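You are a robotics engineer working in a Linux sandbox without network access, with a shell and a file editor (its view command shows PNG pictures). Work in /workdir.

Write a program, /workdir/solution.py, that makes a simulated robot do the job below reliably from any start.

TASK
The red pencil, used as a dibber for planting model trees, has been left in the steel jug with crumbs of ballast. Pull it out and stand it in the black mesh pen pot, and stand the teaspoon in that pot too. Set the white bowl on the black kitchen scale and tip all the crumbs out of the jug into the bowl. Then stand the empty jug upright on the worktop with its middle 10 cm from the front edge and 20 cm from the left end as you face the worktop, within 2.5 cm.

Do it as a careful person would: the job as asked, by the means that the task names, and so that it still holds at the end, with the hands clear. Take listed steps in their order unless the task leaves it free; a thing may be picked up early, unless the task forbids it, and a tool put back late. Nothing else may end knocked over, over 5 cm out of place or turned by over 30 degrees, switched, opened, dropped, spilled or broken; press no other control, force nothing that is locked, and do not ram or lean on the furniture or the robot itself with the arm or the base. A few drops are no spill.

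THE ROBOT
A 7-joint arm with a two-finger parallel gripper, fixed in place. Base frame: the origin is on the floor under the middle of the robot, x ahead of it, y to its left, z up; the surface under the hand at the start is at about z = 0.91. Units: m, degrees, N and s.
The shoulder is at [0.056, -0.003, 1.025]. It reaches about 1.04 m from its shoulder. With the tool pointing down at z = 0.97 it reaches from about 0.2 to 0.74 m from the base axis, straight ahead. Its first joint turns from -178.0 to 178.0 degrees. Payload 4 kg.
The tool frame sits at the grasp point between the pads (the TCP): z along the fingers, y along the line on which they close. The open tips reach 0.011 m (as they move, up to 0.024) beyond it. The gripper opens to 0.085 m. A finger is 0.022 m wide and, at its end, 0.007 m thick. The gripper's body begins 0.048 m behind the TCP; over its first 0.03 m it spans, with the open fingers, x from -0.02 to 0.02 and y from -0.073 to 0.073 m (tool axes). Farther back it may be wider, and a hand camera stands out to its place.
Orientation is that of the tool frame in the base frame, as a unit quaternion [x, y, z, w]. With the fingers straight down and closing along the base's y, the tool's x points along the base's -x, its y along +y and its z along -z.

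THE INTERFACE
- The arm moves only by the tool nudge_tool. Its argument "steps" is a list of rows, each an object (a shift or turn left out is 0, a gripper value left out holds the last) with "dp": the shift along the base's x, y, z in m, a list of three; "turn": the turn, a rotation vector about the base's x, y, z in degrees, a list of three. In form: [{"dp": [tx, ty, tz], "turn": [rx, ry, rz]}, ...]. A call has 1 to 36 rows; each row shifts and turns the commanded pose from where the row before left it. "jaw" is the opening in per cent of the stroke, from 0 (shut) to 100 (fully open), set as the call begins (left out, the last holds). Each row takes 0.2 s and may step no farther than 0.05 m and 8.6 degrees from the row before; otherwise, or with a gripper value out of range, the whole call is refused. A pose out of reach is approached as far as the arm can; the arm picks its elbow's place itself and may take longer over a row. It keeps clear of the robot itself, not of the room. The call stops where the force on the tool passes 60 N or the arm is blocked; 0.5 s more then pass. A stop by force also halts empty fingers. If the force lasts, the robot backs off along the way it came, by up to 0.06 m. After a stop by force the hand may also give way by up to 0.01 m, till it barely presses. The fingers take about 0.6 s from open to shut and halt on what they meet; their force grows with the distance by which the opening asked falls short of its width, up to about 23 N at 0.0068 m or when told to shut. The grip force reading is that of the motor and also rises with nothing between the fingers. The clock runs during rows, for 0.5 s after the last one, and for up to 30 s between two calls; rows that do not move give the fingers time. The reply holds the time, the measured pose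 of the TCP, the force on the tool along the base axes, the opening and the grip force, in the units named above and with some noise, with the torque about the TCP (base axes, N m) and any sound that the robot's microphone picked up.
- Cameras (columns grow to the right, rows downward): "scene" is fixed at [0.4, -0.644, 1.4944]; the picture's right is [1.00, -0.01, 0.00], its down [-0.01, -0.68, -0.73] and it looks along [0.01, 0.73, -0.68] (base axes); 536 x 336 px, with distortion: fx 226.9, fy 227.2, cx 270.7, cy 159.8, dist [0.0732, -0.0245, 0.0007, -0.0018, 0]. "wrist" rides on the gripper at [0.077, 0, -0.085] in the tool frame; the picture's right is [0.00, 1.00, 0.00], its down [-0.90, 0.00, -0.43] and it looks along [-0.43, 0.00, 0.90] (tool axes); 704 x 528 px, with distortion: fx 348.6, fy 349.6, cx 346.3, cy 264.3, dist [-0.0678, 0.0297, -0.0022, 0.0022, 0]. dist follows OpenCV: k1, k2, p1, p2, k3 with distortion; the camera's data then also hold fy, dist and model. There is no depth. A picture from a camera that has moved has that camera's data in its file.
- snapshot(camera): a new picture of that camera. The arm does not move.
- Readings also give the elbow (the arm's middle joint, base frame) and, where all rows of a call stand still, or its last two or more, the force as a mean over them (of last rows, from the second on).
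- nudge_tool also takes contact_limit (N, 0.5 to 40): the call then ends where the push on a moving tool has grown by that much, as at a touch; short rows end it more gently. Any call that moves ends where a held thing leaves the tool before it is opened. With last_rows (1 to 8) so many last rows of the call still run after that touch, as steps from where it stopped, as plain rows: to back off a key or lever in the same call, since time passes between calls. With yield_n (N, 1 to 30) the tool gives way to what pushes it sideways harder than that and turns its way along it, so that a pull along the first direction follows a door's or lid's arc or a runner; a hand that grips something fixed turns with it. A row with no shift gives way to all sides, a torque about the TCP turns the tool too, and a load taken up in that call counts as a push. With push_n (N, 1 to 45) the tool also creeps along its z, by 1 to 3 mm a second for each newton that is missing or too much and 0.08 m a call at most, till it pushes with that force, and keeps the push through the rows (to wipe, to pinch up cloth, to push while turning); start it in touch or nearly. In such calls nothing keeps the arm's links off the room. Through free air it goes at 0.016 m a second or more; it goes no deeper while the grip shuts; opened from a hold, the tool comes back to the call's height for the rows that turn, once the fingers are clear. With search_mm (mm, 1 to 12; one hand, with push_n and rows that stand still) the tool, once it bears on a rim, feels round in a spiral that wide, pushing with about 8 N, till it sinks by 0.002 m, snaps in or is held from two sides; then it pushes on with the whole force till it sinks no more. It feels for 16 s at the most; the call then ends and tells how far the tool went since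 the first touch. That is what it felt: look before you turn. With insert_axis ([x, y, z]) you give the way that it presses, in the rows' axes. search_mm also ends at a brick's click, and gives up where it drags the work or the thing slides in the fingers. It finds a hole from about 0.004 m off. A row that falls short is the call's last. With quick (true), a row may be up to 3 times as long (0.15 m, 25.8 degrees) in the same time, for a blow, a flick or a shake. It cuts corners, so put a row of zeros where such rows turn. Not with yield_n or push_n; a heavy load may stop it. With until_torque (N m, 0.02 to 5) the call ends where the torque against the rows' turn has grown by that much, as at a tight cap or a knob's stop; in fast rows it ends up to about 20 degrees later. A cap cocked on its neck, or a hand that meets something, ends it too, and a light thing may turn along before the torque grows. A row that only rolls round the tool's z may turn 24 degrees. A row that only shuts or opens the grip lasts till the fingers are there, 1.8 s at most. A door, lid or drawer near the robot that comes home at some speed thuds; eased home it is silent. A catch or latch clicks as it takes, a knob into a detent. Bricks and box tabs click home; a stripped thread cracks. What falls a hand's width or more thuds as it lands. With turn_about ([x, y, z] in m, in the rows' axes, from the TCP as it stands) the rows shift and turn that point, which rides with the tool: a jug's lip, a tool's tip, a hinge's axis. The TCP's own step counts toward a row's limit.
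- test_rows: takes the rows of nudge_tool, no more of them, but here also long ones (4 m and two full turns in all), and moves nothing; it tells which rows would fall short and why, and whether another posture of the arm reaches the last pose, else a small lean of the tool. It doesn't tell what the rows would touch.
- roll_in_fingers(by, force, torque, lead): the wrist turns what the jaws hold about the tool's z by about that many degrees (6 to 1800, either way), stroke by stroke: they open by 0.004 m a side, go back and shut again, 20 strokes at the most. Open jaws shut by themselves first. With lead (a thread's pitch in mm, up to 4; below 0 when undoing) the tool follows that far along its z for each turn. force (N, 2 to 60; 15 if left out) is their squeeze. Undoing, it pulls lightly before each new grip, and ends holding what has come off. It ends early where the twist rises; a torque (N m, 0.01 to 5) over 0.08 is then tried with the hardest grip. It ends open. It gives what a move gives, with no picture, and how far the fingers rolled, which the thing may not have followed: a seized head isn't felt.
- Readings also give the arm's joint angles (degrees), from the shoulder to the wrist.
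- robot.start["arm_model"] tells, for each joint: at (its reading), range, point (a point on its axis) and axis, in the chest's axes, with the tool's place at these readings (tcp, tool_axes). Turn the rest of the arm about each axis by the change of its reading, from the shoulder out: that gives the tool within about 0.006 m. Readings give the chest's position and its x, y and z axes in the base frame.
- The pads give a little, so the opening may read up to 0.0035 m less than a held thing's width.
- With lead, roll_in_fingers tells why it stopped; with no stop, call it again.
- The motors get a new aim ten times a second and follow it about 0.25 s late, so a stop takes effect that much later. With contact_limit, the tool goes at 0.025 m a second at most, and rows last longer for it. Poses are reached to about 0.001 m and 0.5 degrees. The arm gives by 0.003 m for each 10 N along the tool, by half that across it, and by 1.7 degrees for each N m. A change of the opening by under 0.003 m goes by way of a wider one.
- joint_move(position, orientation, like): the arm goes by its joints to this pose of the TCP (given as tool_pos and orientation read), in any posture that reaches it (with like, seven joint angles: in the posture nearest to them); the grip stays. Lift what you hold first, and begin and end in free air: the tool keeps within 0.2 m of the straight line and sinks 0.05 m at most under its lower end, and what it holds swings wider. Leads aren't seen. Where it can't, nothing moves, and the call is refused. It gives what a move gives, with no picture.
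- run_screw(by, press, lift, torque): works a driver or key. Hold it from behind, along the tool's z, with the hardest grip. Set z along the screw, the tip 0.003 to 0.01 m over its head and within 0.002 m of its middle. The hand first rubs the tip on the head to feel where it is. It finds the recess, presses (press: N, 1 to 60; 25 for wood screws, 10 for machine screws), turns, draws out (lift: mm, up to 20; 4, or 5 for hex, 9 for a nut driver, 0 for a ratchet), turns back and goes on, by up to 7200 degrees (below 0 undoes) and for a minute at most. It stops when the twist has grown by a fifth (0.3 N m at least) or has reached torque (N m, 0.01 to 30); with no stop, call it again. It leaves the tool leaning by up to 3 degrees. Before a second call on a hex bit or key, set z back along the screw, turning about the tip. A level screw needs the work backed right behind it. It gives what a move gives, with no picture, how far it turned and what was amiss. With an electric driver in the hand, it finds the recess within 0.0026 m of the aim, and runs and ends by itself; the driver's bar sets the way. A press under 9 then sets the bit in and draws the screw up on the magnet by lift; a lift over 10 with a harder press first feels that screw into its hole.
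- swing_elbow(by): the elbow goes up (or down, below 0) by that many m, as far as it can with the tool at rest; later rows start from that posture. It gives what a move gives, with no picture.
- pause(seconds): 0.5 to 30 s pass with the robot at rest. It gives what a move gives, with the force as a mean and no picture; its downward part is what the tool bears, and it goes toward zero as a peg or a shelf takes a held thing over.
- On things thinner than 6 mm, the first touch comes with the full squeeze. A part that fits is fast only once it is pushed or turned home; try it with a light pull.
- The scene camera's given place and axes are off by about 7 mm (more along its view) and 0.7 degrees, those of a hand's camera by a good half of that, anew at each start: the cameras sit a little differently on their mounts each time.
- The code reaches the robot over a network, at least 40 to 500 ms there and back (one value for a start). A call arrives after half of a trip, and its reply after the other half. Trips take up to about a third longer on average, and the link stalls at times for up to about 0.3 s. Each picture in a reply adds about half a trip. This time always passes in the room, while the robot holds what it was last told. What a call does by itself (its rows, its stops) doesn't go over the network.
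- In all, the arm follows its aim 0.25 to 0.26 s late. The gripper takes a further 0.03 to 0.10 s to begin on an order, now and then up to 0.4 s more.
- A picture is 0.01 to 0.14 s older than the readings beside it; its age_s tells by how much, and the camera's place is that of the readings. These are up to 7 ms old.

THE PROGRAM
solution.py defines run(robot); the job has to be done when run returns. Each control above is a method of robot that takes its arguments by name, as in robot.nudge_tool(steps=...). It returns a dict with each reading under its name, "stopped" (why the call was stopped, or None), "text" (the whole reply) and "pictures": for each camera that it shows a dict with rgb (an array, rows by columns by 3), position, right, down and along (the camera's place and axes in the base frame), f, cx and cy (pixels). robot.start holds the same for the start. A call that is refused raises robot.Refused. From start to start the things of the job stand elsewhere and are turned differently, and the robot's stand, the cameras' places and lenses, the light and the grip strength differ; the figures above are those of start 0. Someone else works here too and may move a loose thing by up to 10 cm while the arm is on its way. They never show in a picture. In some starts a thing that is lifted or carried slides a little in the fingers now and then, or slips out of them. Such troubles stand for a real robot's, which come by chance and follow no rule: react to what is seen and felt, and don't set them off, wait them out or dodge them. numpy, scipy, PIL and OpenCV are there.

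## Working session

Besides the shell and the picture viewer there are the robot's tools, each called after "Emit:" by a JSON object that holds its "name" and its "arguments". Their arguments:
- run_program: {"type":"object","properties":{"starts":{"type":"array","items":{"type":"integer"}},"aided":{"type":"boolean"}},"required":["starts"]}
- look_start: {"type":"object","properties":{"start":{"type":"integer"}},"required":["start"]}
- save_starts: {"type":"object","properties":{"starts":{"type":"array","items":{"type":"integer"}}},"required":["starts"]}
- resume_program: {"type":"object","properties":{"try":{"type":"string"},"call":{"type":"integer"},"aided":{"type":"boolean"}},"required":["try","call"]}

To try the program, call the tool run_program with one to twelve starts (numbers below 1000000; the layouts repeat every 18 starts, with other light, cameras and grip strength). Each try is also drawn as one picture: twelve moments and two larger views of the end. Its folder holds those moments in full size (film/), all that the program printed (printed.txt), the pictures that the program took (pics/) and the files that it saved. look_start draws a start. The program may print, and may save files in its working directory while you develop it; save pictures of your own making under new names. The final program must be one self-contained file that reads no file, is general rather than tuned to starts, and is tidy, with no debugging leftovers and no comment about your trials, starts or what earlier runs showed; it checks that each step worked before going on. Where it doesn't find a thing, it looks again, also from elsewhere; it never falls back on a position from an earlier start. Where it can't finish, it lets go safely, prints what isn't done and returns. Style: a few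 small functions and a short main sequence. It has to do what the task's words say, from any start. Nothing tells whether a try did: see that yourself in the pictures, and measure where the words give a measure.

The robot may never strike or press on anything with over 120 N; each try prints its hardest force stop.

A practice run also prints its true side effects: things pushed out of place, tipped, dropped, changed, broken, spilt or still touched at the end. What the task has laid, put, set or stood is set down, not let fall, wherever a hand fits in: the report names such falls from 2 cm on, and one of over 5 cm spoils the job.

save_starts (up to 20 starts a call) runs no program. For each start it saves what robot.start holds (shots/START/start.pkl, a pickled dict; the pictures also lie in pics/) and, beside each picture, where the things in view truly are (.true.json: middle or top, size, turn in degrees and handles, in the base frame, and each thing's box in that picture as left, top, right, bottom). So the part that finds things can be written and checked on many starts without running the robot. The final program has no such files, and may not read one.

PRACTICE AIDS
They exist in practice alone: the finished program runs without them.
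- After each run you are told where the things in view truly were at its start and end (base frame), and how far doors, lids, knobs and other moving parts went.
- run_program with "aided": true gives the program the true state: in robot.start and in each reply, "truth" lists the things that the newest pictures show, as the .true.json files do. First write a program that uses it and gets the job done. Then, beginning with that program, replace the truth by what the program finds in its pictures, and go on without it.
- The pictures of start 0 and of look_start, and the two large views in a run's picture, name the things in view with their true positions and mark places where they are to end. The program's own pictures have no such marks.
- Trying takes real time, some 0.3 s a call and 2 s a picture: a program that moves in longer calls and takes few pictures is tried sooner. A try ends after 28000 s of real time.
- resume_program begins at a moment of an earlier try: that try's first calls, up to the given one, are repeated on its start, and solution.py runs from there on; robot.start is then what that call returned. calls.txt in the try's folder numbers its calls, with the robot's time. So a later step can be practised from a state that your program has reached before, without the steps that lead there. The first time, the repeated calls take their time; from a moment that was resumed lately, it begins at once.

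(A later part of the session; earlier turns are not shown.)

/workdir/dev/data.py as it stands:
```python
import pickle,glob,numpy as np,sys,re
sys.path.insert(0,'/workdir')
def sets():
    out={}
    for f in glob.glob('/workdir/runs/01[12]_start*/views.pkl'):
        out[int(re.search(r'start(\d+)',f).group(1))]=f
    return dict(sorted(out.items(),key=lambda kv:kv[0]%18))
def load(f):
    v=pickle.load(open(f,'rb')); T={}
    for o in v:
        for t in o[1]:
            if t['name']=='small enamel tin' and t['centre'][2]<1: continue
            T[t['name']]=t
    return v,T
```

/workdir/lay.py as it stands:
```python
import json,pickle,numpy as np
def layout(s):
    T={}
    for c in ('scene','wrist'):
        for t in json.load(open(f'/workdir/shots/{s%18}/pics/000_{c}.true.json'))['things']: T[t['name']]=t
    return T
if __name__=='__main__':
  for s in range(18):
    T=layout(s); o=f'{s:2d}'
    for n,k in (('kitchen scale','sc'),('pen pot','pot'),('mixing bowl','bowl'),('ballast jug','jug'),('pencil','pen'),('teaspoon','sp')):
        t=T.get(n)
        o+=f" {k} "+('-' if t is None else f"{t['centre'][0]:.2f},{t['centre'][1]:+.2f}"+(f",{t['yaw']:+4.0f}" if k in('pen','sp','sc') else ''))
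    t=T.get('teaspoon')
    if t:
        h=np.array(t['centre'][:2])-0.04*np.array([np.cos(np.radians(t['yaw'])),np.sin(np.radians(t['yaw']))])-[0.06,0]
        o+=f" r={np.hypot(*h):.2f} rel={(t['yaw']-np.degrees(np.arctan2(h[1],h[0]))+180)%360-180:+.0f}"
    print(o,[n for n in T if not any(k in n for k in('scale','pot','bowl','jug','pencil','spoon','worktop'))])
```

```bash
cd /workdir && ls -la . parts src dev && cat parts/1_geometry.py parts/2_things.py
```

```text
.:
total 84
drwxr-xr-x  9 agent agent  4096 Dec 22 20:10 .
drwxr-xr-x 22 root  root   4096 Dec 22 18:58 ..
-rw-r--r--  1 agent agent  1487 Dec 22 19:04 base.py
-rw-r--r--  1 agent agent  1385 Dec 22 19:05 cam.py
drwxr-xr-x  2 agent agent  4096 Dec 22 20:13 dev
-rw-r--r--  1 agent agent   428 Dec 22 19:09 ex.py
-rw-r--r--  1 agent agent   769 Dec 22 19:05 grid.py
-rw-r--r--  1 agent agent  2294 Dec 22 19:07 kin.py
-rw-r--r--  1 agent agent   957 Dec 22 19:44 lay.py
-rw-r--r--  1 agent agent   494 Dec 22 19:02 mont.py
drwxr-xr-x  2 agent agent  4096 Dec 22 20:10 parts
drwxr-xr-x  2 agent agent  4096 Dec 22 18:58 pics
drwxr-xr-x 31 agent agent  4096 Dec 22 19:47 runs
drwxr-xr-x 20 agent agent  4096 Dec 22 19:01 shots
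-rw-r--r--  1 agent agent 11323 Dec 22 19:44 solution.py
drwxr-xr-x  2 agent agent  4096 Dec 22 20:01 src
drwxr-xr-x  3 agent agent  4096 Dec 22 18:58 start0
-rw-r--r--  1 agent agent   835 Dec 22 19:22 t1.py
-rw-r--r--  1 agent agent   614 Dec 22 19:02 tab.py

dev:
total 72
drwxr-xr-x 2 agent agent 4096 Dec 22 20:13 .
drwxr-xr-x 9 agent agent 4096 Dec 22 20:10 ..
-rw-r--r-- 1 agent agent 1366 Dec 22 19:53 common.py
-rw-r--r-- 1 agent agent  480 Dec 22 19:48 data.py
-rw-r--r-- 1 agent agent  697 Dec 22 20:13 dbg.py
-rw-r--r-- 1 agent agent 6541 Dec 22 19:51 mounts.pkl
-rw-r--r-- 1 agent agent 3063 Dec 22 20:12 plan.py
-rw-r--r-- 1 agent agent  800 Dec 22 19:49 t_cal.py
-rw-r--r-- 1 agent agent 1088 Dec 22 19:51 t_cal2.py
-rw-r--r-- 1 agent agent  672 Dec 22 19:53 t_find.py
-rw-r--r-- 1 agent agent 1129 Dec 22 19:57 t_map.py
-rw-r--r-- 1 agent agent  539 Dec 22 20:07 t_pen.py
-rw-r--r-- 1 agent agent 1924 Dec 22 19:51 t_shape.py
-rw-r--r-- 1 agent agent  900 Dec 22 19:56 t_sp.py
-rw-r--r-- 1 agent agent 1006 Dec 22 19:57 t_sp2.py
-rw-r--r-- 1 agent agent  695 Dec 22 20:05 t_sp3.py
-rw-r--r-- 1 agent agent 2751 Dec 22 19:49 v0.py

parts:
total 32
drwxr-xr-x 2 agent agent 4096 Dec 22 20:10 .
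drwxr-xr-x 9 agent agent 4096 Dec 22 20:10 ..
-rw-r--r-- 1 agent agent 3425 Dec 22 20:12 1_geometry.py
-rw-r--r-- 1 agent agent 6199 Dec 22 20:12 2_things.py
-rw-r--r-- 1 agent agent 4187 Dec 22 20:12 4_arm.py
-rw-r--r-- 1 agent agent 4031 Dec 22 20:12 6_plans.py

src:
total 44
drwxr-xr-x 2 agent agent  4096 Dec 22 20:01 .
drwxr-xr-x 9 agent agent  4096 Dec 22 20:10 ..
-rw-r--r-- 1 agent agent   719 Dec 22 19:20 ex0.py
-rw-r--r-- 1 agent agent  2213 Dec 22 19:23 ex1.py
-rw-r--r-- 1 agent agent  2097 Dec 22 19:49 g0.py
-rw-r--r-- 1 agent agent  9547 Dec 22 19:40 m0.py
-rw-r--r-- 1 agent agent 11746 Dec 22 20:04 p0.py
"""Pencil and teaspoon into the pen pot, bowl onto the scale, crumbs into the bowl, jug onto its place.

Things are found in the hand camera's pictures by their outlines and colours. Poses are 4 x 4 matrices.
"""
from itertools import product

import cv2
import numpy as np
from numpy.linalg import inv, norm
from scipy.optimize import least_squares
from scipy.spatial.transform import Rotation as Rot

UP = np.array([0.0, 0.0, 1.0])
TOP = 0.91          # height of the worktop
TIP = 0.021         # how far the nearly shut fingertips reach beyond the TCP
OPEN = 0.085        # the widest gap


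class Setback(Exception):
    """A step did not work."""


# ---------------------------------------------------------------- geometry

def unit(v):
    return np.asarray(v, float) / norm(v, axis=-1, keepdims=True)


def heading(degrees):
    angle = np.radians(degrees)
    return np.stack([np.cos(angle), np.sin(angle), 0 * angle], -1)


def bearing(v):
    return np.degrees(np.arctan2(v[1], v[0]))


def slant(toward, tilt):
    """The direction that leans from straight down toward a heading."""
    return heading(toward) * np.sin(np.radians(tilt)) - UP * np.cos(np.radians(tilt))


def frame(origin, z, y):
    pose = np.eye(4)
    x = unit(np.cross(y, z))
    pose[:3] = np.column_stack([x, np.cross(unit(z), x), unit(z), origin])
    return pose


def motion(six):
    """The pose, or poses, for a shift and a rotation vector in degrees."""
    six = np.asarray(six, float)
    pose = np.tile(np.eye(4), six.shape[:-1] + (1, 1))
    pose[..., :3, :3] = Rot.from_rotvec(six[..., 3:], degrees=True).as_matrix()
    pose[..., :3, 3] = six[..., :3]
    return pose


def upright(place, yaw):
    return motion([*place, 0, 0, yaw])


def shifted(pose, by):
    pose = pose.copy()
    pose[..., :3, 3] += by
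    return pose


def turned(pose, axis, degrees, about):
    return shifted(motion([0, 0, 0, *unit(axis) * degrees]) @ shifted(pose, -about), about)


def carried(pose, points):
    """Takes points from a pose's own frame to the frame that the pose is given in."""
    return np.asarray(points) @ np.swapaxes(pose[..., :3, :3], -1, -2) + pose[..., None, :3, 3]


def apart(a, b):
    return norm(a[..., :2, 3] - b[..., :2, 3], axis=-1)


def outside(a, b):
    """Signed distance from a corner, given how far a point is beyond each of its two sides."""
    return np.hypot(np.maximum(a, 0), np.maximum(b, 0)) + np.minimum(np.maximum(a, b), 0)


def through(keys, step=0.03, angle=7.0):
    """Poses in small steps along straight lines through the key poses."""
    path = [keys[0]]
    for a, b in zip(keys, keys[1:]):
        move = np.r_[b[:3, 3] - a[:3, 3], Rot.from_matrix(b[:3, :3] @ a[:3, :3].T).as_rotvec(degrees=True)]
        count = int(max(norm(move[:3]) / step, norm(move[3:]) / angle)) + 1
        path.extend(shifted(motion(np.outer(np.arange(1, count + 1) / count, move)) @ shifted(a, -a[:3, 3]), a[:3, 3]))


def ring(radius, z, count=48):
    return heading(np.linspace(0, 360, count + 1)) * np.reshape(radius, (-1, 1)) + z * UP


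def line(*corners):
    sides = [np.linspace(a, b, int(norm(np.subtract(b, a)) / 0.005) + 1)[:-1] for a, b in zip(corners, corners[1:])]
    return np.vstack([*sides, corners[-1]])


def mirrored(curve):
    return [curve, curve * [1, -1, 1]]


def balls(centres, radius):
    return np.column_stack([centres, np.full(len(centres), radius)])


# ---------------------------------------------------------------- the things

class Thing:
    """A thing in its own frame: outline curves, spots of known colour, and the room it takes up.

    A tube is (x, y, inner radius, outer radius, height) and stands upright; a ball is (x, y, z, radius).
    """

    def __init__(self, name, curves, spots, sure, tubes=(), body=(), yaws=(0,)):
        self.name, self.spots, self.sure, self.yaws = name, spots, sure, yaws
        self.tubes, self.body = np.reshape(tubes, (-1, 5)), np.reshape(body, (-1, 4))
        self.points = np.vstack([(curve[1:] + curve[:-1]) / 2 for curve in curves])
        self.tangents = unit(np.vstack([np.diff(curve, axis=0) for curve in curves]))

    def distance(self, points):
        if not len(self.tubes):
            return (norm(points[..., None, :] - self.body[:, :3], axis=-1) - self.body[:, 3]).min(-1, initial=1)
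        x, y, inner, outer, height = self.tubes.T
        radial = np.hypot(points[..., :1] - x, points[..., 1:2] - y)
        return outside(np.maximum(radial - outer, inner - radial), points[..., 2:] - height).min(-1)


SPOUTED = 0.0385 + 0.009 * np.exp(-np.linspace(-10, 10, 49) ** 2)
JUG = Thing('jug', [ring(SPOUTED, 0.115), *mirrored(line((0.046, 0.007, 0.103), (0.072, 0.007, 0.103)))],
            {'steel': np.vstack([ring(0.03, 0.115, 12), line((-0.042, 0, 0.115), (-0.036, 0, 0.115))])}, 0.3,
            [(0, 0, 0, 0.04, 0.116), (0, 0, 0, 0.048, 0.06), (-0.036, 0, 0, 0.012, 0.116),
             (0.055, 0, 0, 0.012, 0.104), (0.078, 0, 0, 0.013, 0.102)],
            np.vstack([balls(ring(0.036, 0.014, 8), 0.014), balls(ring(0.022, 0.055, 6), 0.025),
                       balls(ring(0.031, 0.107, 8), 0.01), [(0.07, 0, 0.075, 0.026), (0.058, 0, 0.045, 0.016)]]),
            range(0, 360, 15))
POT = Thing('pen pot', [ring(0.039, 0.097), ring(0.036, 0.004, 24)],
            {'dark': np.vstack([ring(0.038, 0.096, 24), ring(0.025, 0.003, 12)])}, 0.18, [(0, 0, 0.036, 0.04, 0.098)])
BOWL = Thing('bowl', [ring(0.0745, 0.067)], {'pale': ring(0.066, 0.067, 16)}, 0.25, [(0, 0, 0, 0.075, 0.068)],
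             np.vstack([balls(ring(0.058, 0.052, 10), 0.019), balls(ring(0.028, 0.022, 6), 0.022)]))
SCALE = Thing('scale', [*mirrored(line((-0.09, 0.085, 0.016), (0.09, 0.085, 0.016))),
                        *(line((x, -0.065, 0.016), (x, 0.065, 0.016)) for x in (-0.11, 0.11))],
              {'dark': ring(0.062, 0.018, 16), 'pale': line((-0.094, -0.025, 0.018), (-0.094, 0.025, 0.018))}, 0.2,
              [(x, y, 0, 0.055, 0.018) for x in (-0.06, 0, 0.06) for y in (-0.035, 0.035)], yaws=range(0, 360, 5))
PAN = np.array([0.018, 0, 0.018])
STEM = line((-0.066, 0, 0.002), (-0.03, 0, 0.006), (0.012, 0, 0.013), (0.024, 0, 0.011))
STEM_SIDE = STEM + np.outer(np.interp(STEM[:, 0], (-0.055, 0.02), (0.0047, 0.0025)), (0, 1, 0))
SCOOP, SCOOP_MIDDLE = ring(1, 0, 24) * [-0.0225, 0.014, 0], np.array([0.047, 0, 0.009])
SPOON = Thing('teaspoon', [SCOOP + SCOOP_MIDDLE, *mirrored(STEM_SIDE)],
              {'metal': np.vstack([STEM, 0.7 * SCOOP[::2] + SCOOP_MIDDLE]), 'light': ring(1, 0, 12) * [0.08, 0.025, 0],
               'bare': np.vstack([*mirrored(STEM_SIDE[:-2] + [0, 0.003, 0]), 1.25 * SCOOP[2:-2] + SCOOP_MIDDLE])}, 0.15,
              body=np.vstack([balls(STEM[::3], 0.005), balls(0.55 * SCOOP[:-1:6] + SCOOP_MIDDLE, 0.007)]), yaws=range(0, 360, 5))
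SHAFT = line((-0.068, 0, 0), (0.068, 0, 0))
PENCIL = Thing('pencil', mirrored(SHAFT + [0, 0.0037, 0]),
               {'red': SHAFT, 'not red': np.vstack(mirrored(SHAFT + [0, 0.008, 0]))}, 0.1,
               body=balls(1.22 * SHAFT[::2], 0.005))
TINS = Thing('tins', [ring(0.036, 0.143), ring(0.011, 0.143, 12)], {'blue': ring(0.006, 0.143, 6)}, 0.2,
             [(0, 0, 0, 0.038, 0.144)])
GLASS = Thing('glass', [ring(0.039, 0.105)], {'metal': ring(0.012, 0.05, 8), 'bare': ring(0.05, 0.105, 12)}, 0.12,
              [(0, 0, 0, 0.041, 0.107)])
BOX = Thing('box', mirrored(line((-0.085, 0, 0.064), (-0.085, 0.049, 0.064), (0.085, 0.049, 0.064), (0.085, 0, 0.064))),
            {'red': ring(0.035, 0.066, 12)}, 0.15, [(x, 0, 0, 0.056, 0.068) for x in (-0.04, 0, 0.04)], yaws=range(0, 180, 10))
CORNER = Thing('corner of the worktop', [line((0, -0.2, 0), (0, 0, 0), (0.2, 0, 0))],
               {'light': line((0.01, -0.1, 0), (0.01, -0.01, 0), (0.1, -0.01, 0))}, 0.4, yaws=(-4, -2, 0, 2, 4))


def hand(gap, thing=None, grip=None):
    """Balls in the tool frame that cover the hand and a thing that it holds; grip is the tool's pose on the thing."""
    side = [(0.005, gap / 2 + 0.002, TIP - 0.007, 0.006), (-0.005, gap / 2 + 0.002, TIP - 0.007, 0.006),
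            (0, gap / 2 + 0.004, -0.008, 0.012), (0, gap / 2 + 0.012, -0.034, 0.02), (0, gap / 3 + 0.028, -0.055, 0.019),
            (0, gap / 8 + 0.045, -0.08, 0.02), (0.063, 0.024, -0.167, 0.027)]
    middle = [(0, 0, -0.078, 0.028), (0.089, 0, -0.108, 0.025), (0.058, 0, -0.125, 0.015)]
    wrist = [(0, 0, z, 0.043) for z in np.arange(-0.135, -0.32, -0.035)]
    load = balls(carried(inv(grip), thing.body[:, :3]), thing.body[:, 3]) if thing else np.empty((0, 4))
    return np.vstack([side, np.multiply(side, [1, -1, 1, 1]), middle, wrist, load])


class Room:
    """Where the things were last seen, and what the arm has to keep clear of."""

    def __init__(self, scene_camera):
        self.scene_camera, self.poses = scene_camera, {}

    def clearance(self, centres, radii, ignore=()):
        """The least gap between anything and each row of balls. The worktop, being known well, counts as farther."""
        front = self.poses[CORNER][0, 3] if CORNER in self.poses else 0.33
        x, z, camera = centres[..., 0] - front, centres[..., 2] - TOP, centres - self.scene_camera
        worktop, wall, cupboard, ceiling = outside(-x, z), 0.59 - x, outside(0.26 - x, 0.5 - z), 0.72 - z
        gaps = [worktop + 0.02 * (worktop > radii), wall, cupboard, ceiling,
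                outside(norm(camera[..., :2], axis=-1) - 0.05, -camera[..., 2] - 0.04)]
        for thing, pose in self.poses.items():
            if thing not in ignore:
                gaps.append(thing.distance(carried(inv(pose), centres)))
        return (np.min(gaps, 0) - radii).min(-1)
```

```bash
cd /workdir && cat parts/4_arm.py parts/6_plans.py dev/plan.py
```

```text
# ---------------------------------------------------------------- moving

def ball_joint(turns):
    """Z-Y-Z angles that change smoothly along a path."""
    first = np.unwrap(np.arctan2(turns[:, 1, 2], turns[:, 0, 2]), period=np.pi)
    rest = Rot.from_euler('Z', -first[:, None]).as_matrix() @ turns
    last = np.unwrap(np.arctan2(rest[:, 1, 0], rest[:, 1, 1]))
    return np.degrees(np.column_stack([first, np.arctan2(rest[:, 0, 2], rest[:, 2, 2]), last]))


class Arm:
    def __init__(self, robot, room):
        self.robot, self.room, self.reading = robot, room, robot.start
        model = robot.start['arm_model']
        points = np.array(model['point'] + [model['tcp']])
        self.shoulder = np.array(robot.start['chest position']) + [*points[0, :2], points[1, 2]]
        self.bones = norm(np.diff(points[1::2], axis=0), axis=1)
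        self.limits = np.array(model['range']).T

    @property
    def pose(self):
        return motion([*self.reading['tool_pos'], *Rot.from_quat(self.reading['orientation']).as_rotvec(degrees=True)])

    @property
    def joints(self):
        return np.array(self.reading['joint angles'])

    @property
    def gap(self):
        return self.reading['finger_gap']

    def forward(self, joints):
        """The elbow's places and the tool's poses."""
        upper = Rot.from_euler('ZYZ', joints[:, :3] * [1, 1, -1], degrees=True)
        fore = upper * Rot.from_euler('Y', joints[:, 3:4], degrees=True)
        tool = fore * Rot.from_euler('ZYZ', joints[:, 4:] * [-1, 1, -1] + [0, 0, 180], degrees=True)
        elbows = self.shoulder + self.bones[0] * upper.apply(UP)
        places = elbows + self.bones[1] * fore.apply(UP) + self.bones[2] * tool.apply(UP)
        return elbows, motion(np.hstack([places, tool.as_rotvec(degrees=True)]))

    def inverse(self, path):
        """Joint paths for a tool path, with the elbow on top or to either side and the wrist bent either way."""
        a, b, c = self.bones
        reach = path[:, :3, 3] - c * path[:, :3, 2] - self.shoulder
        span = norm(reach, axis=1)
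        bend = np.arccos(np.clip((span ** 2 - a * a - b * b) / (2 * a * b), -1, 1))
        lean = np.arccos(reach[:, 2] / span) - np.arctan2(b * np.sin(bend), a + b * np.cos(bend))
        if bend.min() < 0.25 or lean.min() < -0.15:
            return
        for swivel in (0, -30, 30):
            upper = Rot.from_rotvec(unit(reach) * swivel, degrees=True) * Rot.from_euler('ZY', np.column_stack([np.radians(bearing(reach.T)), lean]))
            wrist = (upper * Rot.from_euler('Y', bend[:, None])).inv().as_matrix() @ path[:, :3, :3]
            shoulder = ball_joint(upper.as_matrix())
            if abs(shoulder[0, 2]) > 90:
                shoulder = shoulder * [1, -1, 1] + [180, 0, 180]
            joints = np.column_stack([shoulder, np.degrees(bend), ball_joint(wrist)]) * [1, 1, -1, 1, -1, 1, -1]
            for either in (joints + [0, 0, 0, 0, 0, 0, 180], joints * [1, 1, 1, 1, 1, -1, 1] + [0, 0, 0, 0, 180, 0, 0]):
                yield either - 360 * np.round(either.mean(0) / 360)

    def forearm_clearance(self, joints):
        elbows, poses = self.forward(joints)
        wrists = poses[:, :3, 3] - self.bones[2] * poses[:, :3, 2]
        return self.room.clearance(np.linspace(elbows, wrists, 6, axis=1), 0.055)

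    def rate(self, keys, shape, ignore=()):
        """The cost of a straight path through key poses, and the posture to begin it in."""
        path, best = through(keys), (np.inf, None)
        free = self.room.clearance(carried(path, shape[:, :3]), shape[:, 3], ignore).min()
        for joints in self.inverse(path) if free > 0 else ():
            spare = max(np.minimum(joints - self.limits[0], self.limits[1] - joints).min() - 4, 1e-3)
            wrist = 6 / (abs(joints[:, 5]).min() + 2) + abs(np.diff(joints, axis=0)).max() / 40 if len(path) > 1 else 0
            cost = 3 / spare + wrist + 0.006 / free + abs(joints[0] - self.joints).max() / 400 + abs(joints[0, 2]) / 300
            if cost < min(best[0], 20):
                best = min(best, (cost + 0.006 / max(self.forearm_clearance(joints).min(), 1e-6), joints[0]), key=lambda way: way[0])
        return best

# ---------------------------------------------------------------- ways to take and put

def pinches(thing, pose):
    """Grips on a pencil or spoon, the camera on the side of the end that is to go down."""
    if thing is PENCIL:
        stations = [(end, -end * x) for end in (1, -1) for x in (0.06, 0.045, 0.028) if end * pose[2, 0] < 0.15]
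    else:
        stations = [(1, -0.04), (-1, 0.008)]
    for (end, x), angle, deep in product(stations, range(40, 101, 10), (False, True)):
        grip = frame([x, 0, 0], slant(90 - 90 * end, 90 - angle), [0, -end, 0])
        corner = 0.011 * abs(grip[2, 0])
        sunk = 0.011 if deep else 0.0033 if thing is PENCIL else -0.0007
        grip = shifted(grip, (corner - sunk) * UP - TIP * grip[:3, 2])
        for skew in (0, -8, 8):
            yield abs(angle - 55) / 50 + abs(skew) / 12 + 10 * abs(0.06 + end * x) - 0.5 * deep, grip, skew


def rim_grips(thing, pose):
    for side, roll in product(range(0, 360, 20), (1, -1)):
        yield 0, frame(0.067 * heading(side) + 0.054 * UP, slant(side + 180, 22), roll * slant(side, 68)), 0


def neck_grips(thing, pose):
    for toward, tilt in product((-145, -130, -50, -35, 0, 35, 45, 55, 130, 145, 180), (42, 50, 58)):
        yield abs(tilt - 54) / 20, frame(0.102 * UP, slant(toward, tilt), -heading(toward + 90)), 0


def takes(thing, pose, grips):
    """Paths down to a grip and up again with the thing, which is first drawn out if it slants."""
    for (cost, grip, skew), rise in product(grips(thing, pose), (0.13, 0.07)):
        tool = pose @ grip
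        tool = turned(tool, UP, skew, carried(tool, [TIP * UP])[0])
        drawn = shifted(tool, 0.035 * pose[2, 0] * pose[:3, 0] + 0.006 * UP)
        yield cost + 8 * (0.13 - rise), [shifted(tool, rise * UP), tool, drawn, shifted(drawn, rise * UP)], grip


def into_pot(room, thing, grip):
    """Paths that lower the end beside the camera into the pot, the thing leaning a little away from the hand."""
    end = np.sign(grip[0, 0])
    foot = thing.body[np.argmax(end * thing.body[:, 0]), :3]
    pot = room.poses[POT][:3, 3]
    for toward, (ahead, aside) in product(range(0, 360, 20), ((0, 0), (-0.012, 0), (0, 0.014), (0, -0.014))):
        if aside and thing is PENCIL:
            continue
        pose = frame(pot + ahead * heading(toward) + aside * heading(toward + 90) + 0.008 * UP,
                     -slant(toward, 76), -end * heading(toward + 90))
        tool = shifted(pose, -pose[:3, :3] @ foot) @ grip
        crowding = heading(toward) @ unit(room.poses[JUG][:3, 3] - pot)
        yield 0.4 * crowding + 20 * np.hypot(ahead, aside), [shifted(tool, 0.125 * UP), tool], grip


def onto(place, grip, offset=np.zeros(3)):
    """Paths that set a thing upright with a point of it on a place."""
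    for yaw in range(0, 360, 20):
        tool = upright(place + 0.002 * UP, yaw) @ upright(-offset, 0) @ grip
        yield 0, [shifted(tool, 0.05 * UP), tool], grip


def pours(room, grip):
    """Paths that tip the jug over its rim, which comes down toward the bowl as the jug's foot swings clear."""
    bowl = room.poses[BOWL][:3, 3] + 0.068 * UP
    for toward, turn in product(range(0, 360, 20), (-45, -30, -15, 0, 15, 30, 45)):
        side = bearing(grip[:3, 2]) + turn
        lip = 0.039 * heading(side) + 0.115 * UP
        keys = []
        for tilt in (20, 45, 70, 95, 120, 150):
            spot = bowl - 0.015 * heading(toward) + (0.022 + max(0, 0.125 * np.cos(np.radians(tilt - 8)))) * UP
            pose = upright(spot, toward - side) @ upright(-lip, 0)
            keys.append(turned(pose, heading(toward + 90), tilt, spot) @ grip)
        yield 0, keys, grip


def ranked(arm, options, shape, ignore=()):
    """The workable options as (cost, key poses, grip, first posture), the best first."""
    rated = [(cost, keys, grip, *arm.rate(keys, shape, ignore)) for cost, keys, grip in options]
    return sorted(((cost + strain, keys, grip, posture) for cost, keys, grip, strain, posture in rated if strain < 20), key=lambda way: way[0])


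import sys,pickle,time; sys.path.insert(0,'/workdir')
from lay import layout
for f in ('1_geometry','2_things','4_arm','6_plans'): exec(open(f'/workdir/parts/{f}.py').read())
from data import sets,load
np.set_printoptions(precision=0,suppress=True,linewidth=200)
class Fake: pass
def world(s):
    r=Fake(); r.start=pickle.load(open(f'/workdir/shots/{s}/start.pkl','rb'))
    T=load([f for k,f in sets().items() if k%18==s][0])[1]
    room=Room(np.array([-1,0,2.])); P=room.poses
    at=lambda n:np.array([*T[n]['centre'][:2],TOP])
    sc=at('kitchen scale'); P[SCALE]=upright(sc,0); P[CORNER]=upright(sc+[-0.219,0.55,0],0); P[BOX]=upright(sc+[0.27,-0.1,0],90); P[GLASS]=upright(sc+[0.087,-0.5,0],0)
    P[TINS]=upright(sc+[0.022,0.398,0],0); P[POT]=upright(at('pen pot'),0); P[BOWL]=upright(at('mixing bowl'),0)
    P[JUG]=upright(at('ballast jug')-0.021*heading(-40),-40); P[SPOON]=upright(at('teaspoon'),T['teaspoon']['yaw'])
    t=T['pencil']; sl=np.degrees(np.arcsin((t['foot_top_z'][1]-t['foot_top_z'][0]-0.006)/0.172)); P[PENCIL]=upright(t['centre'],t['yaw'])@motion([0,0,0,0,sl*(sl>3),0])
    return Arm(r,room),room
def best_take(arm,thing,grips,gap,later,n=8):
    ways=ranked(arm,takes(thing,arm.room.poses[thing],grips),hand(gap),[thing]); out=[]
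    for w in ways[:n]:
        nxt=[ranked(arm,f(w[2]),hand(g,thing,w[2]),[thing]+ig) for f,g,ig in later]
        if all(nxt): out.append((w[0]+sum(x[0][0] for x in nxt),w,[x[0] for x in nxt],[len(x) for x in nxt]))
    return len(ways),min(out,key=lambda o:o[0]) if out else None
def desc(arm,thing,gap,res):
    n,b=res
    if b is None: return f'{thing.name[:3]} n{n} NONE'
    c,w,nx,cnt=b; g=w[2]; path=through(w[1]); sh=hand(gap); fr=arm.room.clearance(carried(path,sh[:,:3]),sh[:,3],[thing]).min()
    tl=lambda k:f"{bearing(k[:3,2]):.0f}/{np.degrees(np.arccos(-k[2,2])):.0f}"
    return f"{thing.name[:3]} n{n} c{w[0]:.1f} free {fr*1e3:.0f} x{carried(g,[TIP*UP])[0,0]*1e3:.0f} g{tl(g)} t{tl(w[1][1])} rise{(w[1][0]-w[1][1])[2,3]*100:.0f} -> "+' '.join(f"n{k} c{x[0]:.1f} {tl(x[1][-1])}" for x,k in zip(nx,cnt))
def one(s):
    arm,room=world(s); P=room.poses; o=[]; t=time.time()
    for th in (PENCIL,SPOON):
        res=best_take(arm,th,pinches,0.022,[(lambda g:into_pot(room,th,g),0.022,[])]); o.append(desc(arm,th,0.022,res))
        if res[1]:
            w=res[1][2][0]; Q=w[1][-1]@inv(w[2]); e=np.sign(w[2][0,0]); P[th]=turned(Q,Q[:3,1]*-e,7,carried(Q,[[e*0.08,0,0]])[0])
    pan=carried(P[SCALE],[PAN])[0]
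    res=best_take(arm,BOWL,rim_grips,0.035,[(lambda g:onto(pan,g),0.035,[SCALE])]); o.append(desc(arm,BOWL,0.035,res)); P[BOWL]=upright(pan,0)
    goal=carried(P[CORNER],[[0.1,-0.2,0]])[0]
    res=best_take(arm,JUG,neck_grips,0.085,[(lambda g:pours(room,g),0.08,[]),(lambda g:onto(goal,g,np.array([0.01,0,0])),0.085,[])],4); o.append(desc(arm,JUG,0.085,res))
    return f'{s:2d} '+'\n   '.join(o)+f'  {time.time()-t:.0f}s'
if __name__=='__main__':
    from multiprocessing import Pool
    with Pool(2) as p: print('\n'.join(p.map(one,[int(a) for a in sys.argv[1:]] or range(18))))
```

```bash
cd /workdir && cat src/p0.py dev/v0.py
```

```text
# ---------------------------------------------------------------- the things

def ring(radius, z, count=48):
    return heading(np.linspace(0, 360, count + 1)) * np.reshape(radius, (-1, 1)) + z * UP

def line(*corners):
    return np.vstack([np.linspace(a, b, int(np.linalg.norm(np.subtract(b, a)) / 0.005) + 1, endpoint=False)
                      for a, b in zip(corners, corners[1:])] + [corners[-1]])

def mirrored(curve):
    return [curve, curve * [1, -1, 1]]

class Thing:
    """A thing's outline curves, spots of known colour and upright posts (x, y, radius, height), in its own frame."""

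    def __init__(self, name, curves, spots, posts=(), yaws=(0,)):
        self.name, self.spots, self.posts, self.yaws = name, spots, posts, yaws
        self.points = np.vstack([(c[1:] + c[:-1]) / 2 for c in curves])
        self.tangents = unit(np.vstack([np.diff(c, axis=0) for c in curves]))

SPOUTED = 0.0385 + 0.009 * np.exp(-np.linspace(-10, 10, 49) ** 2)
JUG = Thing('jug', [ring(SPOUTED, 0.115), *mirrored(line((0.046, 0.007, 0.103), (0.072, 0.007, 0.103)))],
            {'steel': np.vstack([ring(0.03, 0.115, 12), line((-0.042, 0, 0.115), (-0.036, 0, 0.115))])},
            [(0, 0, 0.041, 0.116), (0, 0, 0.048, 0.06), (-0.036, 0, 0.012, 0.116), (0.055, 0, 0.012, 0.104),
             (0.078, 0, 0.013, 0.102)], range(0, 360, 15))
POT = Thing('pen pot', [ring(0.039, 0.097), ring(0.036, 0.004, 24)],
            {'dark': np.vstack([ring(0.038, 0.096, 24), ring(0.025, 0.003, 12)])}, [(0, 0, 0.04, 0.098)])
BOWL = Thing('bowl', [ring(0.0745, 0.067)], {'pale': ring(0.066, 0.067, 16)}, [(0, 0, 0.075, 0.068)])
SCALE = Thing('scale', [*mirrored(line((-0.09, 0.085, 0.016), (0.09, 0.085, 0.016))),
                        line((-0.11, -0.065, 0.016), (-0.11, 0.065, 0.016)), line((0.11, -0.065, 0.016), (0.11, 0.065, 0.016)),
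                        line((-0.073, -0.03, 0.018), (-0.073, 0.03, 0.018))],
              {'dark': ring(0.062, 0.018, 16), 'pale': line((-0.093, -0.025, 0.018), (-0.093, 0.025, 0.018))},
              [(x, y, 0.055, 0.021) for x in (-0.06, 0, 0.06) for y in (-0.035, 0.035)], range(0, 360, 5))
STEM = line((-0.066, 0, 0.002), (-0.03, 0, 0.006), (0.012, 0, 0.013), (0.024, 0, 0.011))
STEM_SIDE = np.outer(np.interp(STEM[:, 0], (-0.055, 0.02), (0.0047, 0.0025)), (0, 1, 0))
SCOOP = ring(1, 0, 24) * [0.0225, 0.014, 0]
SPOON = Thing('teaspoon', [SCOOP + [0.047, 0, 0.009], *mirrored(STEM + STEM_SIDE)],
              {'metal': np.vstack([STEM, 0.7 * SCOOP[::2] + [0.047, 0, 0.008]]),
               'bare': np.vstack([*mirrored(STEM[:-2] + STEM_SIDE[:-2] + [0, 0.003, 0]), [(-0.075, 0, 0.002)] * 3,
                                  1.25 * np.roll(SCOOP, 10, 0)[:21] + [0.047, 0, 0.009]]),
               'light': ring(1, 0, 12) * [0.08, 0.025, 0]}, yaws=range(0, 360, 5))
SHAFT = line((-0.068, 0, 0), (0.068, 0, 0))
PENCIL = Thing('pencil', mirrored(SHAFT + [0, 0.0037, 0]), {'red': SHAFT, 'not red': np.vstack(mirrored(SHAFT + [0, 0.008, 0]))})
TINS = Thing('tins', [ring(0.036, 0.143), ring(0.011, 0.143, 12)], {'blue': ring(0.006, 0.143, 6)}, [(0, 0, 0.038, 0.144)])
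GLASS = Thing('glass', [ring(0.039, 0.105)], {'metal': ring(0.012, 0.05, 8), 'bare': ring(0.05, 0.105, 12)}, [(0, 0, 0.041, 0.107)])
BOX = Thing('box', [*mirrored(line((-0.065, 0.049, 0.064), (0.065, 0.049, 0.064))), line((0.085, -0.03, 0.064), (0.085, 0.03, 0.064)),
                    line((-0.085, -0.03, 0.064), (-0.085, 0.03, 0.064))], {'red': ring(0.035, 0.066, 12)},
            [(x, 0, 0.056, 0.068) for x in (-0.04, 0, 0.04)], range(0, 180, 10))
CORNER = Thing('worktop corner', [line((0, -0.2, 0), (0, 0, 0), (0.2, 0, 0))],
               {'light': line((0.01, -0.1, 0), (0.01, -0.01, 0), (0.1, -0.01, 0))}, yaws=(-4, -2, 0, 2, 4))

# ---------------------------------------------------------------- seeing

def colours(rgb):
    """Where a picture, in colours relative to the worktop's, shows each kind of surface."""
    r, g, b = np.moveaxis(cv2.GaussianBlur(rgb, None, 0.7) + 0.02, -1, 0)
    grey = np.uint8(np.clip(100 + 800 * np.log((g + 0.1) / (r + 0.1)) + 600 * np.maximum(0.42 - r, 0), 0, 255))
    metal = np.clip((np.float32(grey) - cv2.medianBlur(grey, 121) - 10) / 30, 0, 1)
    red = (g < 0.68 * r) & (r > 0.15)
    kinds = {'light': g > 0.5, 'dark': g < 0.55, 'pale': (b > 0.9) & (b > 1.25 * r), 'blue': b > 3 * r, 'metal': metal, 'bare': 1 - metal,
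             'steel': (g < 1.1) & ((b > 1.12 * r) | (g < 0.5)), 'red': red, 'not red': ~red}
    return {kind: np.float32(mask) for kind, mask in kinds.items()}

def edges(rgb, faint=0.03):
    """Edge directions as doubled angles (cos, sin); the length nears 1 at a clear edge."""
    dx, dy = (cv2.Sobel(cv2.GaussianBlur(rgb, None, 0.6), cv2.CV_32F, *d) / 8 for d in ((1, 0), (0, 1)))
    xx, yy, xy = (dx * dx).mean(-1), (dy * dy).mean(-1), (dx * dy).mean(-1)
    strength = np.sqrt(xx + yy) + 1e-6
    return np.dstack([yy - xx, -2 * xy]) / (strength * (strength + faint) + faint ** 2)[..., None]

def plane(middle, reach, step):
    """A level grid of points round a middle."""
    x, y = np.meshgrid(*(np.arange(-r, r, step) for r in reach))
    return np.dstack([x, y, 0 * x]) + middle

class View:
    """A picture of the hand camera with the pose of the tool that took it."""

    def __init__(self, picture, tool, gap, mount, wood):
        self.lens = np.array([[picture['f'], 0, picture['cx']], [0, picture['fy'], picture['cy']], [0, 0, 1]])
        self.rgb = cv2.undistort(np.float32(picture['rgb'] / wood), self.lens, np.array(picture['dist']))
        self.tool, self.mount = tool, mount
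        self.clear = np.pad(np.ones(np.subtract(self.rgb.shape[:2], 8), np.float32), 4)
        for x, y, z, radius in np.vstack([hand_balls(gap)[[0, 1, 2, 3, 5, 6, 7, 8, 10]], [(0, y, 0.013, 0.009) for y in (-gap / 2 - 0.003, gap / 2 + 0.003)]]):
            seen = carried(inv(mount), [(x, y, z)])[0] @ self.lens.T
            cv2.circle(self.clear, np.int32(seen[:2] / seen[2]), int(1.15 * picture['f'] * radius / seen[2]), 0, -1)
        self.colours, self.edges = colours(self.rgb), edges(self.rgb)

    def project(self, points):
        seen = carried(inv(self.tool @ self.mount), points) @ self.lens.T
        return np.float32(seen[..., :2] / np.maximum(seen[..., 2:], 1e-3))

    def sample(self, image, points):
        return cv2.remap(image, self.project(points), None, cv2.INTER_LINEAR)

    def rays(self, pixels):
        return np.column_stack([pixels, np.ones(len(pixels))]) @ ((self.tool @ self.mount)[:3, :3] @ inv(self.lens)).T

    @property
    def eye(self):
        return (self.tool @ self.mount)[:3, 3]

    def meet(self, pixels, point, normal):
        """Where the rays through pixels meet a plane."""
        rays = self.rays(pixels)
        return self.eye + rays * ((point - self.eye) @ normal / (rays @ normal))[:, None]

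def pooled(views, points, values, unseen=0.0):
    """For each point, the mean of its values over the views that show it."""
    clear = np.array([view.sample(view.clear, points) for view in views])
    return ((clear * values).sum(0) + 0.2 * unseen) / (clear.sum(0) + 0.2)

def share(views, points, kind):
    return pooled(views, points, [view.sample(view.colours[kind], points) for view in views], 0.5)

def match(thing, views, poses, blur):
    """How well each pose explains the views, from 0 to 1."""
    points, ahead = carried(poses, thing.points), carried(poses, thing.points + 0.001 * thing.tangents)
    fits = []
    for view in views:
        along = view.project(ahead) - view.project(points)
        angle = 2 * np.arctan2(along[..., 1], along[..., 0])
        edge = view.sample(cv2.GaussianBlur(view.edges, None, blur), points)
        fits.append(edge[..., 0] * np.cos(angle) + edge[..., 1] * np.sin(angle))
    shares = [share(views, carried(poses, spots), kind).mean(1) for kind, spots in thing.spots.items()]
    return pooled(views, points, fits).mean(1) * np.prod(shares, 0)

def refine(thing, views, pose, spread):
    """The best pose near a guess, by ever finer random steps; spread is per shift and turn in its own frame."""
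    rng = np.random.default_rng(0)
    for size in 0.6 ** np.arange(7):
        poses = pose @ motion(rng.normal(size=(120, 6)) * np.linspace(0, size, 120)[:, None] * spread)
        scores = match(thing, views, poses, 0.6 + 1.5 * size)
        pose = poses[scores.argmax()]
    return scores.max(), pose

def standing(thing, views, middle, reach):
    """Upright poses round a middle at which the thing fits a map made from the views."""
    level = np.median(thing.points[:, 2])
    grid = plane(middle + level * UP, reach, 0.002)
    field = [edges(view.sample(view.rgb, grid), 0.05) for view in views]
    field = [cv2.GaussianBlur(pooled(views, grid, np.array(field)[..., i]), None, 1) for i in (0, 1)]
    spots = [(share(views, grid, kind), points) for kind, points in thing.spots.items() if abs(points[:, 2] - level).max() < 0.02]
    flat, maps = abs(thing.points[:, 2] - level) < 0.02, []

    def mean_under(image, points, weights=1):
        cells = np.int32(np.round(carried(motion([0, 0, 0, 0, 0, yaw]), points)[:, 1::-1] / 0.002))
        kernel = np.zeros(2 * abs(cells).max(0) + 1)
        np.add.at(kernel, tuple((cells + abs(cells).max(0)).T), weights / len(cells))
        return cv2.filter2D(image, -1, kernel)

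    for yaw in thing.yaws:
        angle = 2 * np.radians(bearing(thing.tangents[flat].T) + yaw)
        fit = mean_under(field[0], thing.points[flat], np.cos(angle)) + mean_under(field[1], thing.points[flat], np.sin(angle))
        maps.append(fit * np.prod([mean_under(*spot) for spot in spots], 0))
    best, turn = np.max(maps, 0), np.take(thing.yaws, np.argmax(maps, 0))
    peaks = best == cv2.dilate(best, np.ones((5, 5)))
    return motion(np.column_stack([grid[peaks] - level * UP, np.outer(turn[peaks], UP)])[np.argsort(-best[peaks])[:200]])

def red_strokes(view):
    """The ends of the long, thin red patches in a view."""
    count, labels, stats, _ = cv2.connectedComponentsWithStats(np.uint8(view.colours['red'] * view.clear))
    for label in np.flatnonzero(stats[1:, 4] > 50) + 1:
        pixels = np.float32(np.argwhere(labels == label)[:, ::-1])
        along, middle = cv2.fitLine(pixels, cv2.DIST_WELSCH, 0, 0.01, 0.01).reshape(2, 2)
        spans = (pixels - middle) @ along
        if np.ptp(spans) ** 2 > 4 * len(pixels):
            yield middle + np.outer([spans.min(), spans.max()], along)

def slanting(views):
    """Poses of a pencil, lying or not, that line up with red strokes; x points to its lower end."""
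    strokes = [(view, ends) for view in views for ends in red_strokes(view)]
    poses = []
    for view, ends in strokes:
        for point, normal in [((TOP + 0.004) * UP, UP)] + [(other.eye, np.cross(*other.rays(its))) for other, its in strokes if other is not view]:
            high, low = sorted(view.meet(ends, point, normal), key=lambda end: -end[2])
            if TOP - 0.01 < low[2] and high[2] < TOP + 0.2 and 0.04 < np.linalg.norm(high - low) < 0.18:
                across = np.cross(UP, low - high)
                poses.append(frame(high + 0.068 * unit(low - high), np.cross(low - high, across), across))
    return np.reshape(poses, (-1, 4, 4))

def search(thing, views, floor=TOP, allowed=lambda places: True):
    poses = slanting(views) if thing is PENCIL else standing(thing, views, np.array([0.62, -0.07, floor]), (0.38, 0.78))
    scores = match(thing, views, poses, 2) * allowed(poses[:, :3, 3])
    spread = [0.004, 0.004, 0.004, 0, 3, 3] if thing is PENCIL else [0.004, 0.004, 0, 0, 0, 5 * (len(thing.yaws) > 1)]
    return sorted((refine(thing, views, poses[i], spread) for i in np.argsort(-scores)[:4] if scores[i] > 0), key=lambda found: -found[0])
exec(open('/workdir/src/g0.py').read())
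class View:
    def __init__(self, picture, tool, gap, eye):
        self.lens = np.array([[picture['f'], 0, picture['cx']], [0, picture['fy'], picture['cy']], [0, 0, 1]])
        self.rgb = cv2.undistort(picture['rgb'].astype(np.float32), self.lens, np.array(picture['dist']))
        self.tool, self.eye, self.gap = frame(picture['position'], picture['along'], picture['down']) @ inv(eye.given), eye, gap; self.t0=tool
    def project(self, points):
        seen = carried(inv(self.tool @ self.eye.mount), points) @ self.lens.T
        return (seen[..., :2] / np.maximum(seen[..., 2:], 1e-3)).astype(np.float32)
    def sample(self, image, points):
        return cv2.remap(image, self.project(points), None, cv2.INTER_LINEAR)
    def ground(self, pixels, mount, z=TOP):
        camera = self.tool @ mount
        rays = np.column_stack([pixels, np.ones(len(pixels))]) @ (camera[:3, :3] @ inv(self.lens)).T
        return camera[:3, 3] + rays * (z - camera[2, 3]) / rays[:, 2:]
def plane(z, step):
    x, y = np.meshgrid(np.arange(0.25, 1.0, step), np.arange(-0.85, 0.7, step), indexing='ij')
    return np.dstack([x, y, np.full_like(x, z)])
class Eye:
    def calibrate(self, views):
        grid = plane(TOP, 0.00125)
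        maps = []
        for view in views:
            r, g, b = np.moveaxis(view.sample(view.rgb, grid), -1, 0)
            wood = cv2.erode(np.uint8((r > 1.45 * b) & (r < 2.3 * b) & (g > 0.68 * r) & (r > 70)), np.ones((31, 31)))
            maps.append((np.uint8(np.clip(128 + 8 * (g - cv2.GaussianBlur(g, None, 5)), 0, 255)), wood))
        pairs = []
        for i in range(len(views)):
            for j in range(i):
                corners = cv2.goodFeaturesToTrack(maps[i][0], 150, 0.05, 12, mask=maps[i][1] & maps[j][1], blockSize=15)
                if corners is None: continue
                found, ok, _ = cv2.calcOpticalFlowPyrLK(maps[i][0], maps[j][0], corners, None, winSize=(31, 31), maxLevel=2)
                a, b = (np.column_stack([grid[0, 0, :2] + 0.00125 * p[ok > 0][:, ::-1], np.full(ok.sum(), TOP)]) for p in (corners, found))
                pairs.append((views[i], views[i].project(a), views[j], views[j].project(b)))
        spread = np.repeat([0.003, 0.3], 3)
        def misfit(six):
            mount = self.mount @ motion(six * spread)
            return np.concatenate([(a.ground(p, mount) - b.ground(q, mount))[:, :2].ravel() / 0.0003 for a, p, b, q in pairs] + [six])
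        r = least_squares(misfit, np.zeros(6), loss='cauchy')
        self.mount = self.mount @ motion(r.x * spread)
        cov = inv(r.jac.T @ r.jac)
        return r.x * spread, len(r.fun) // 2, np.median(abs(r.fun)) * 0.3, np.mean(abs(r.fun) < 2), np.sqrt(np.diag(cov)) * spread
```

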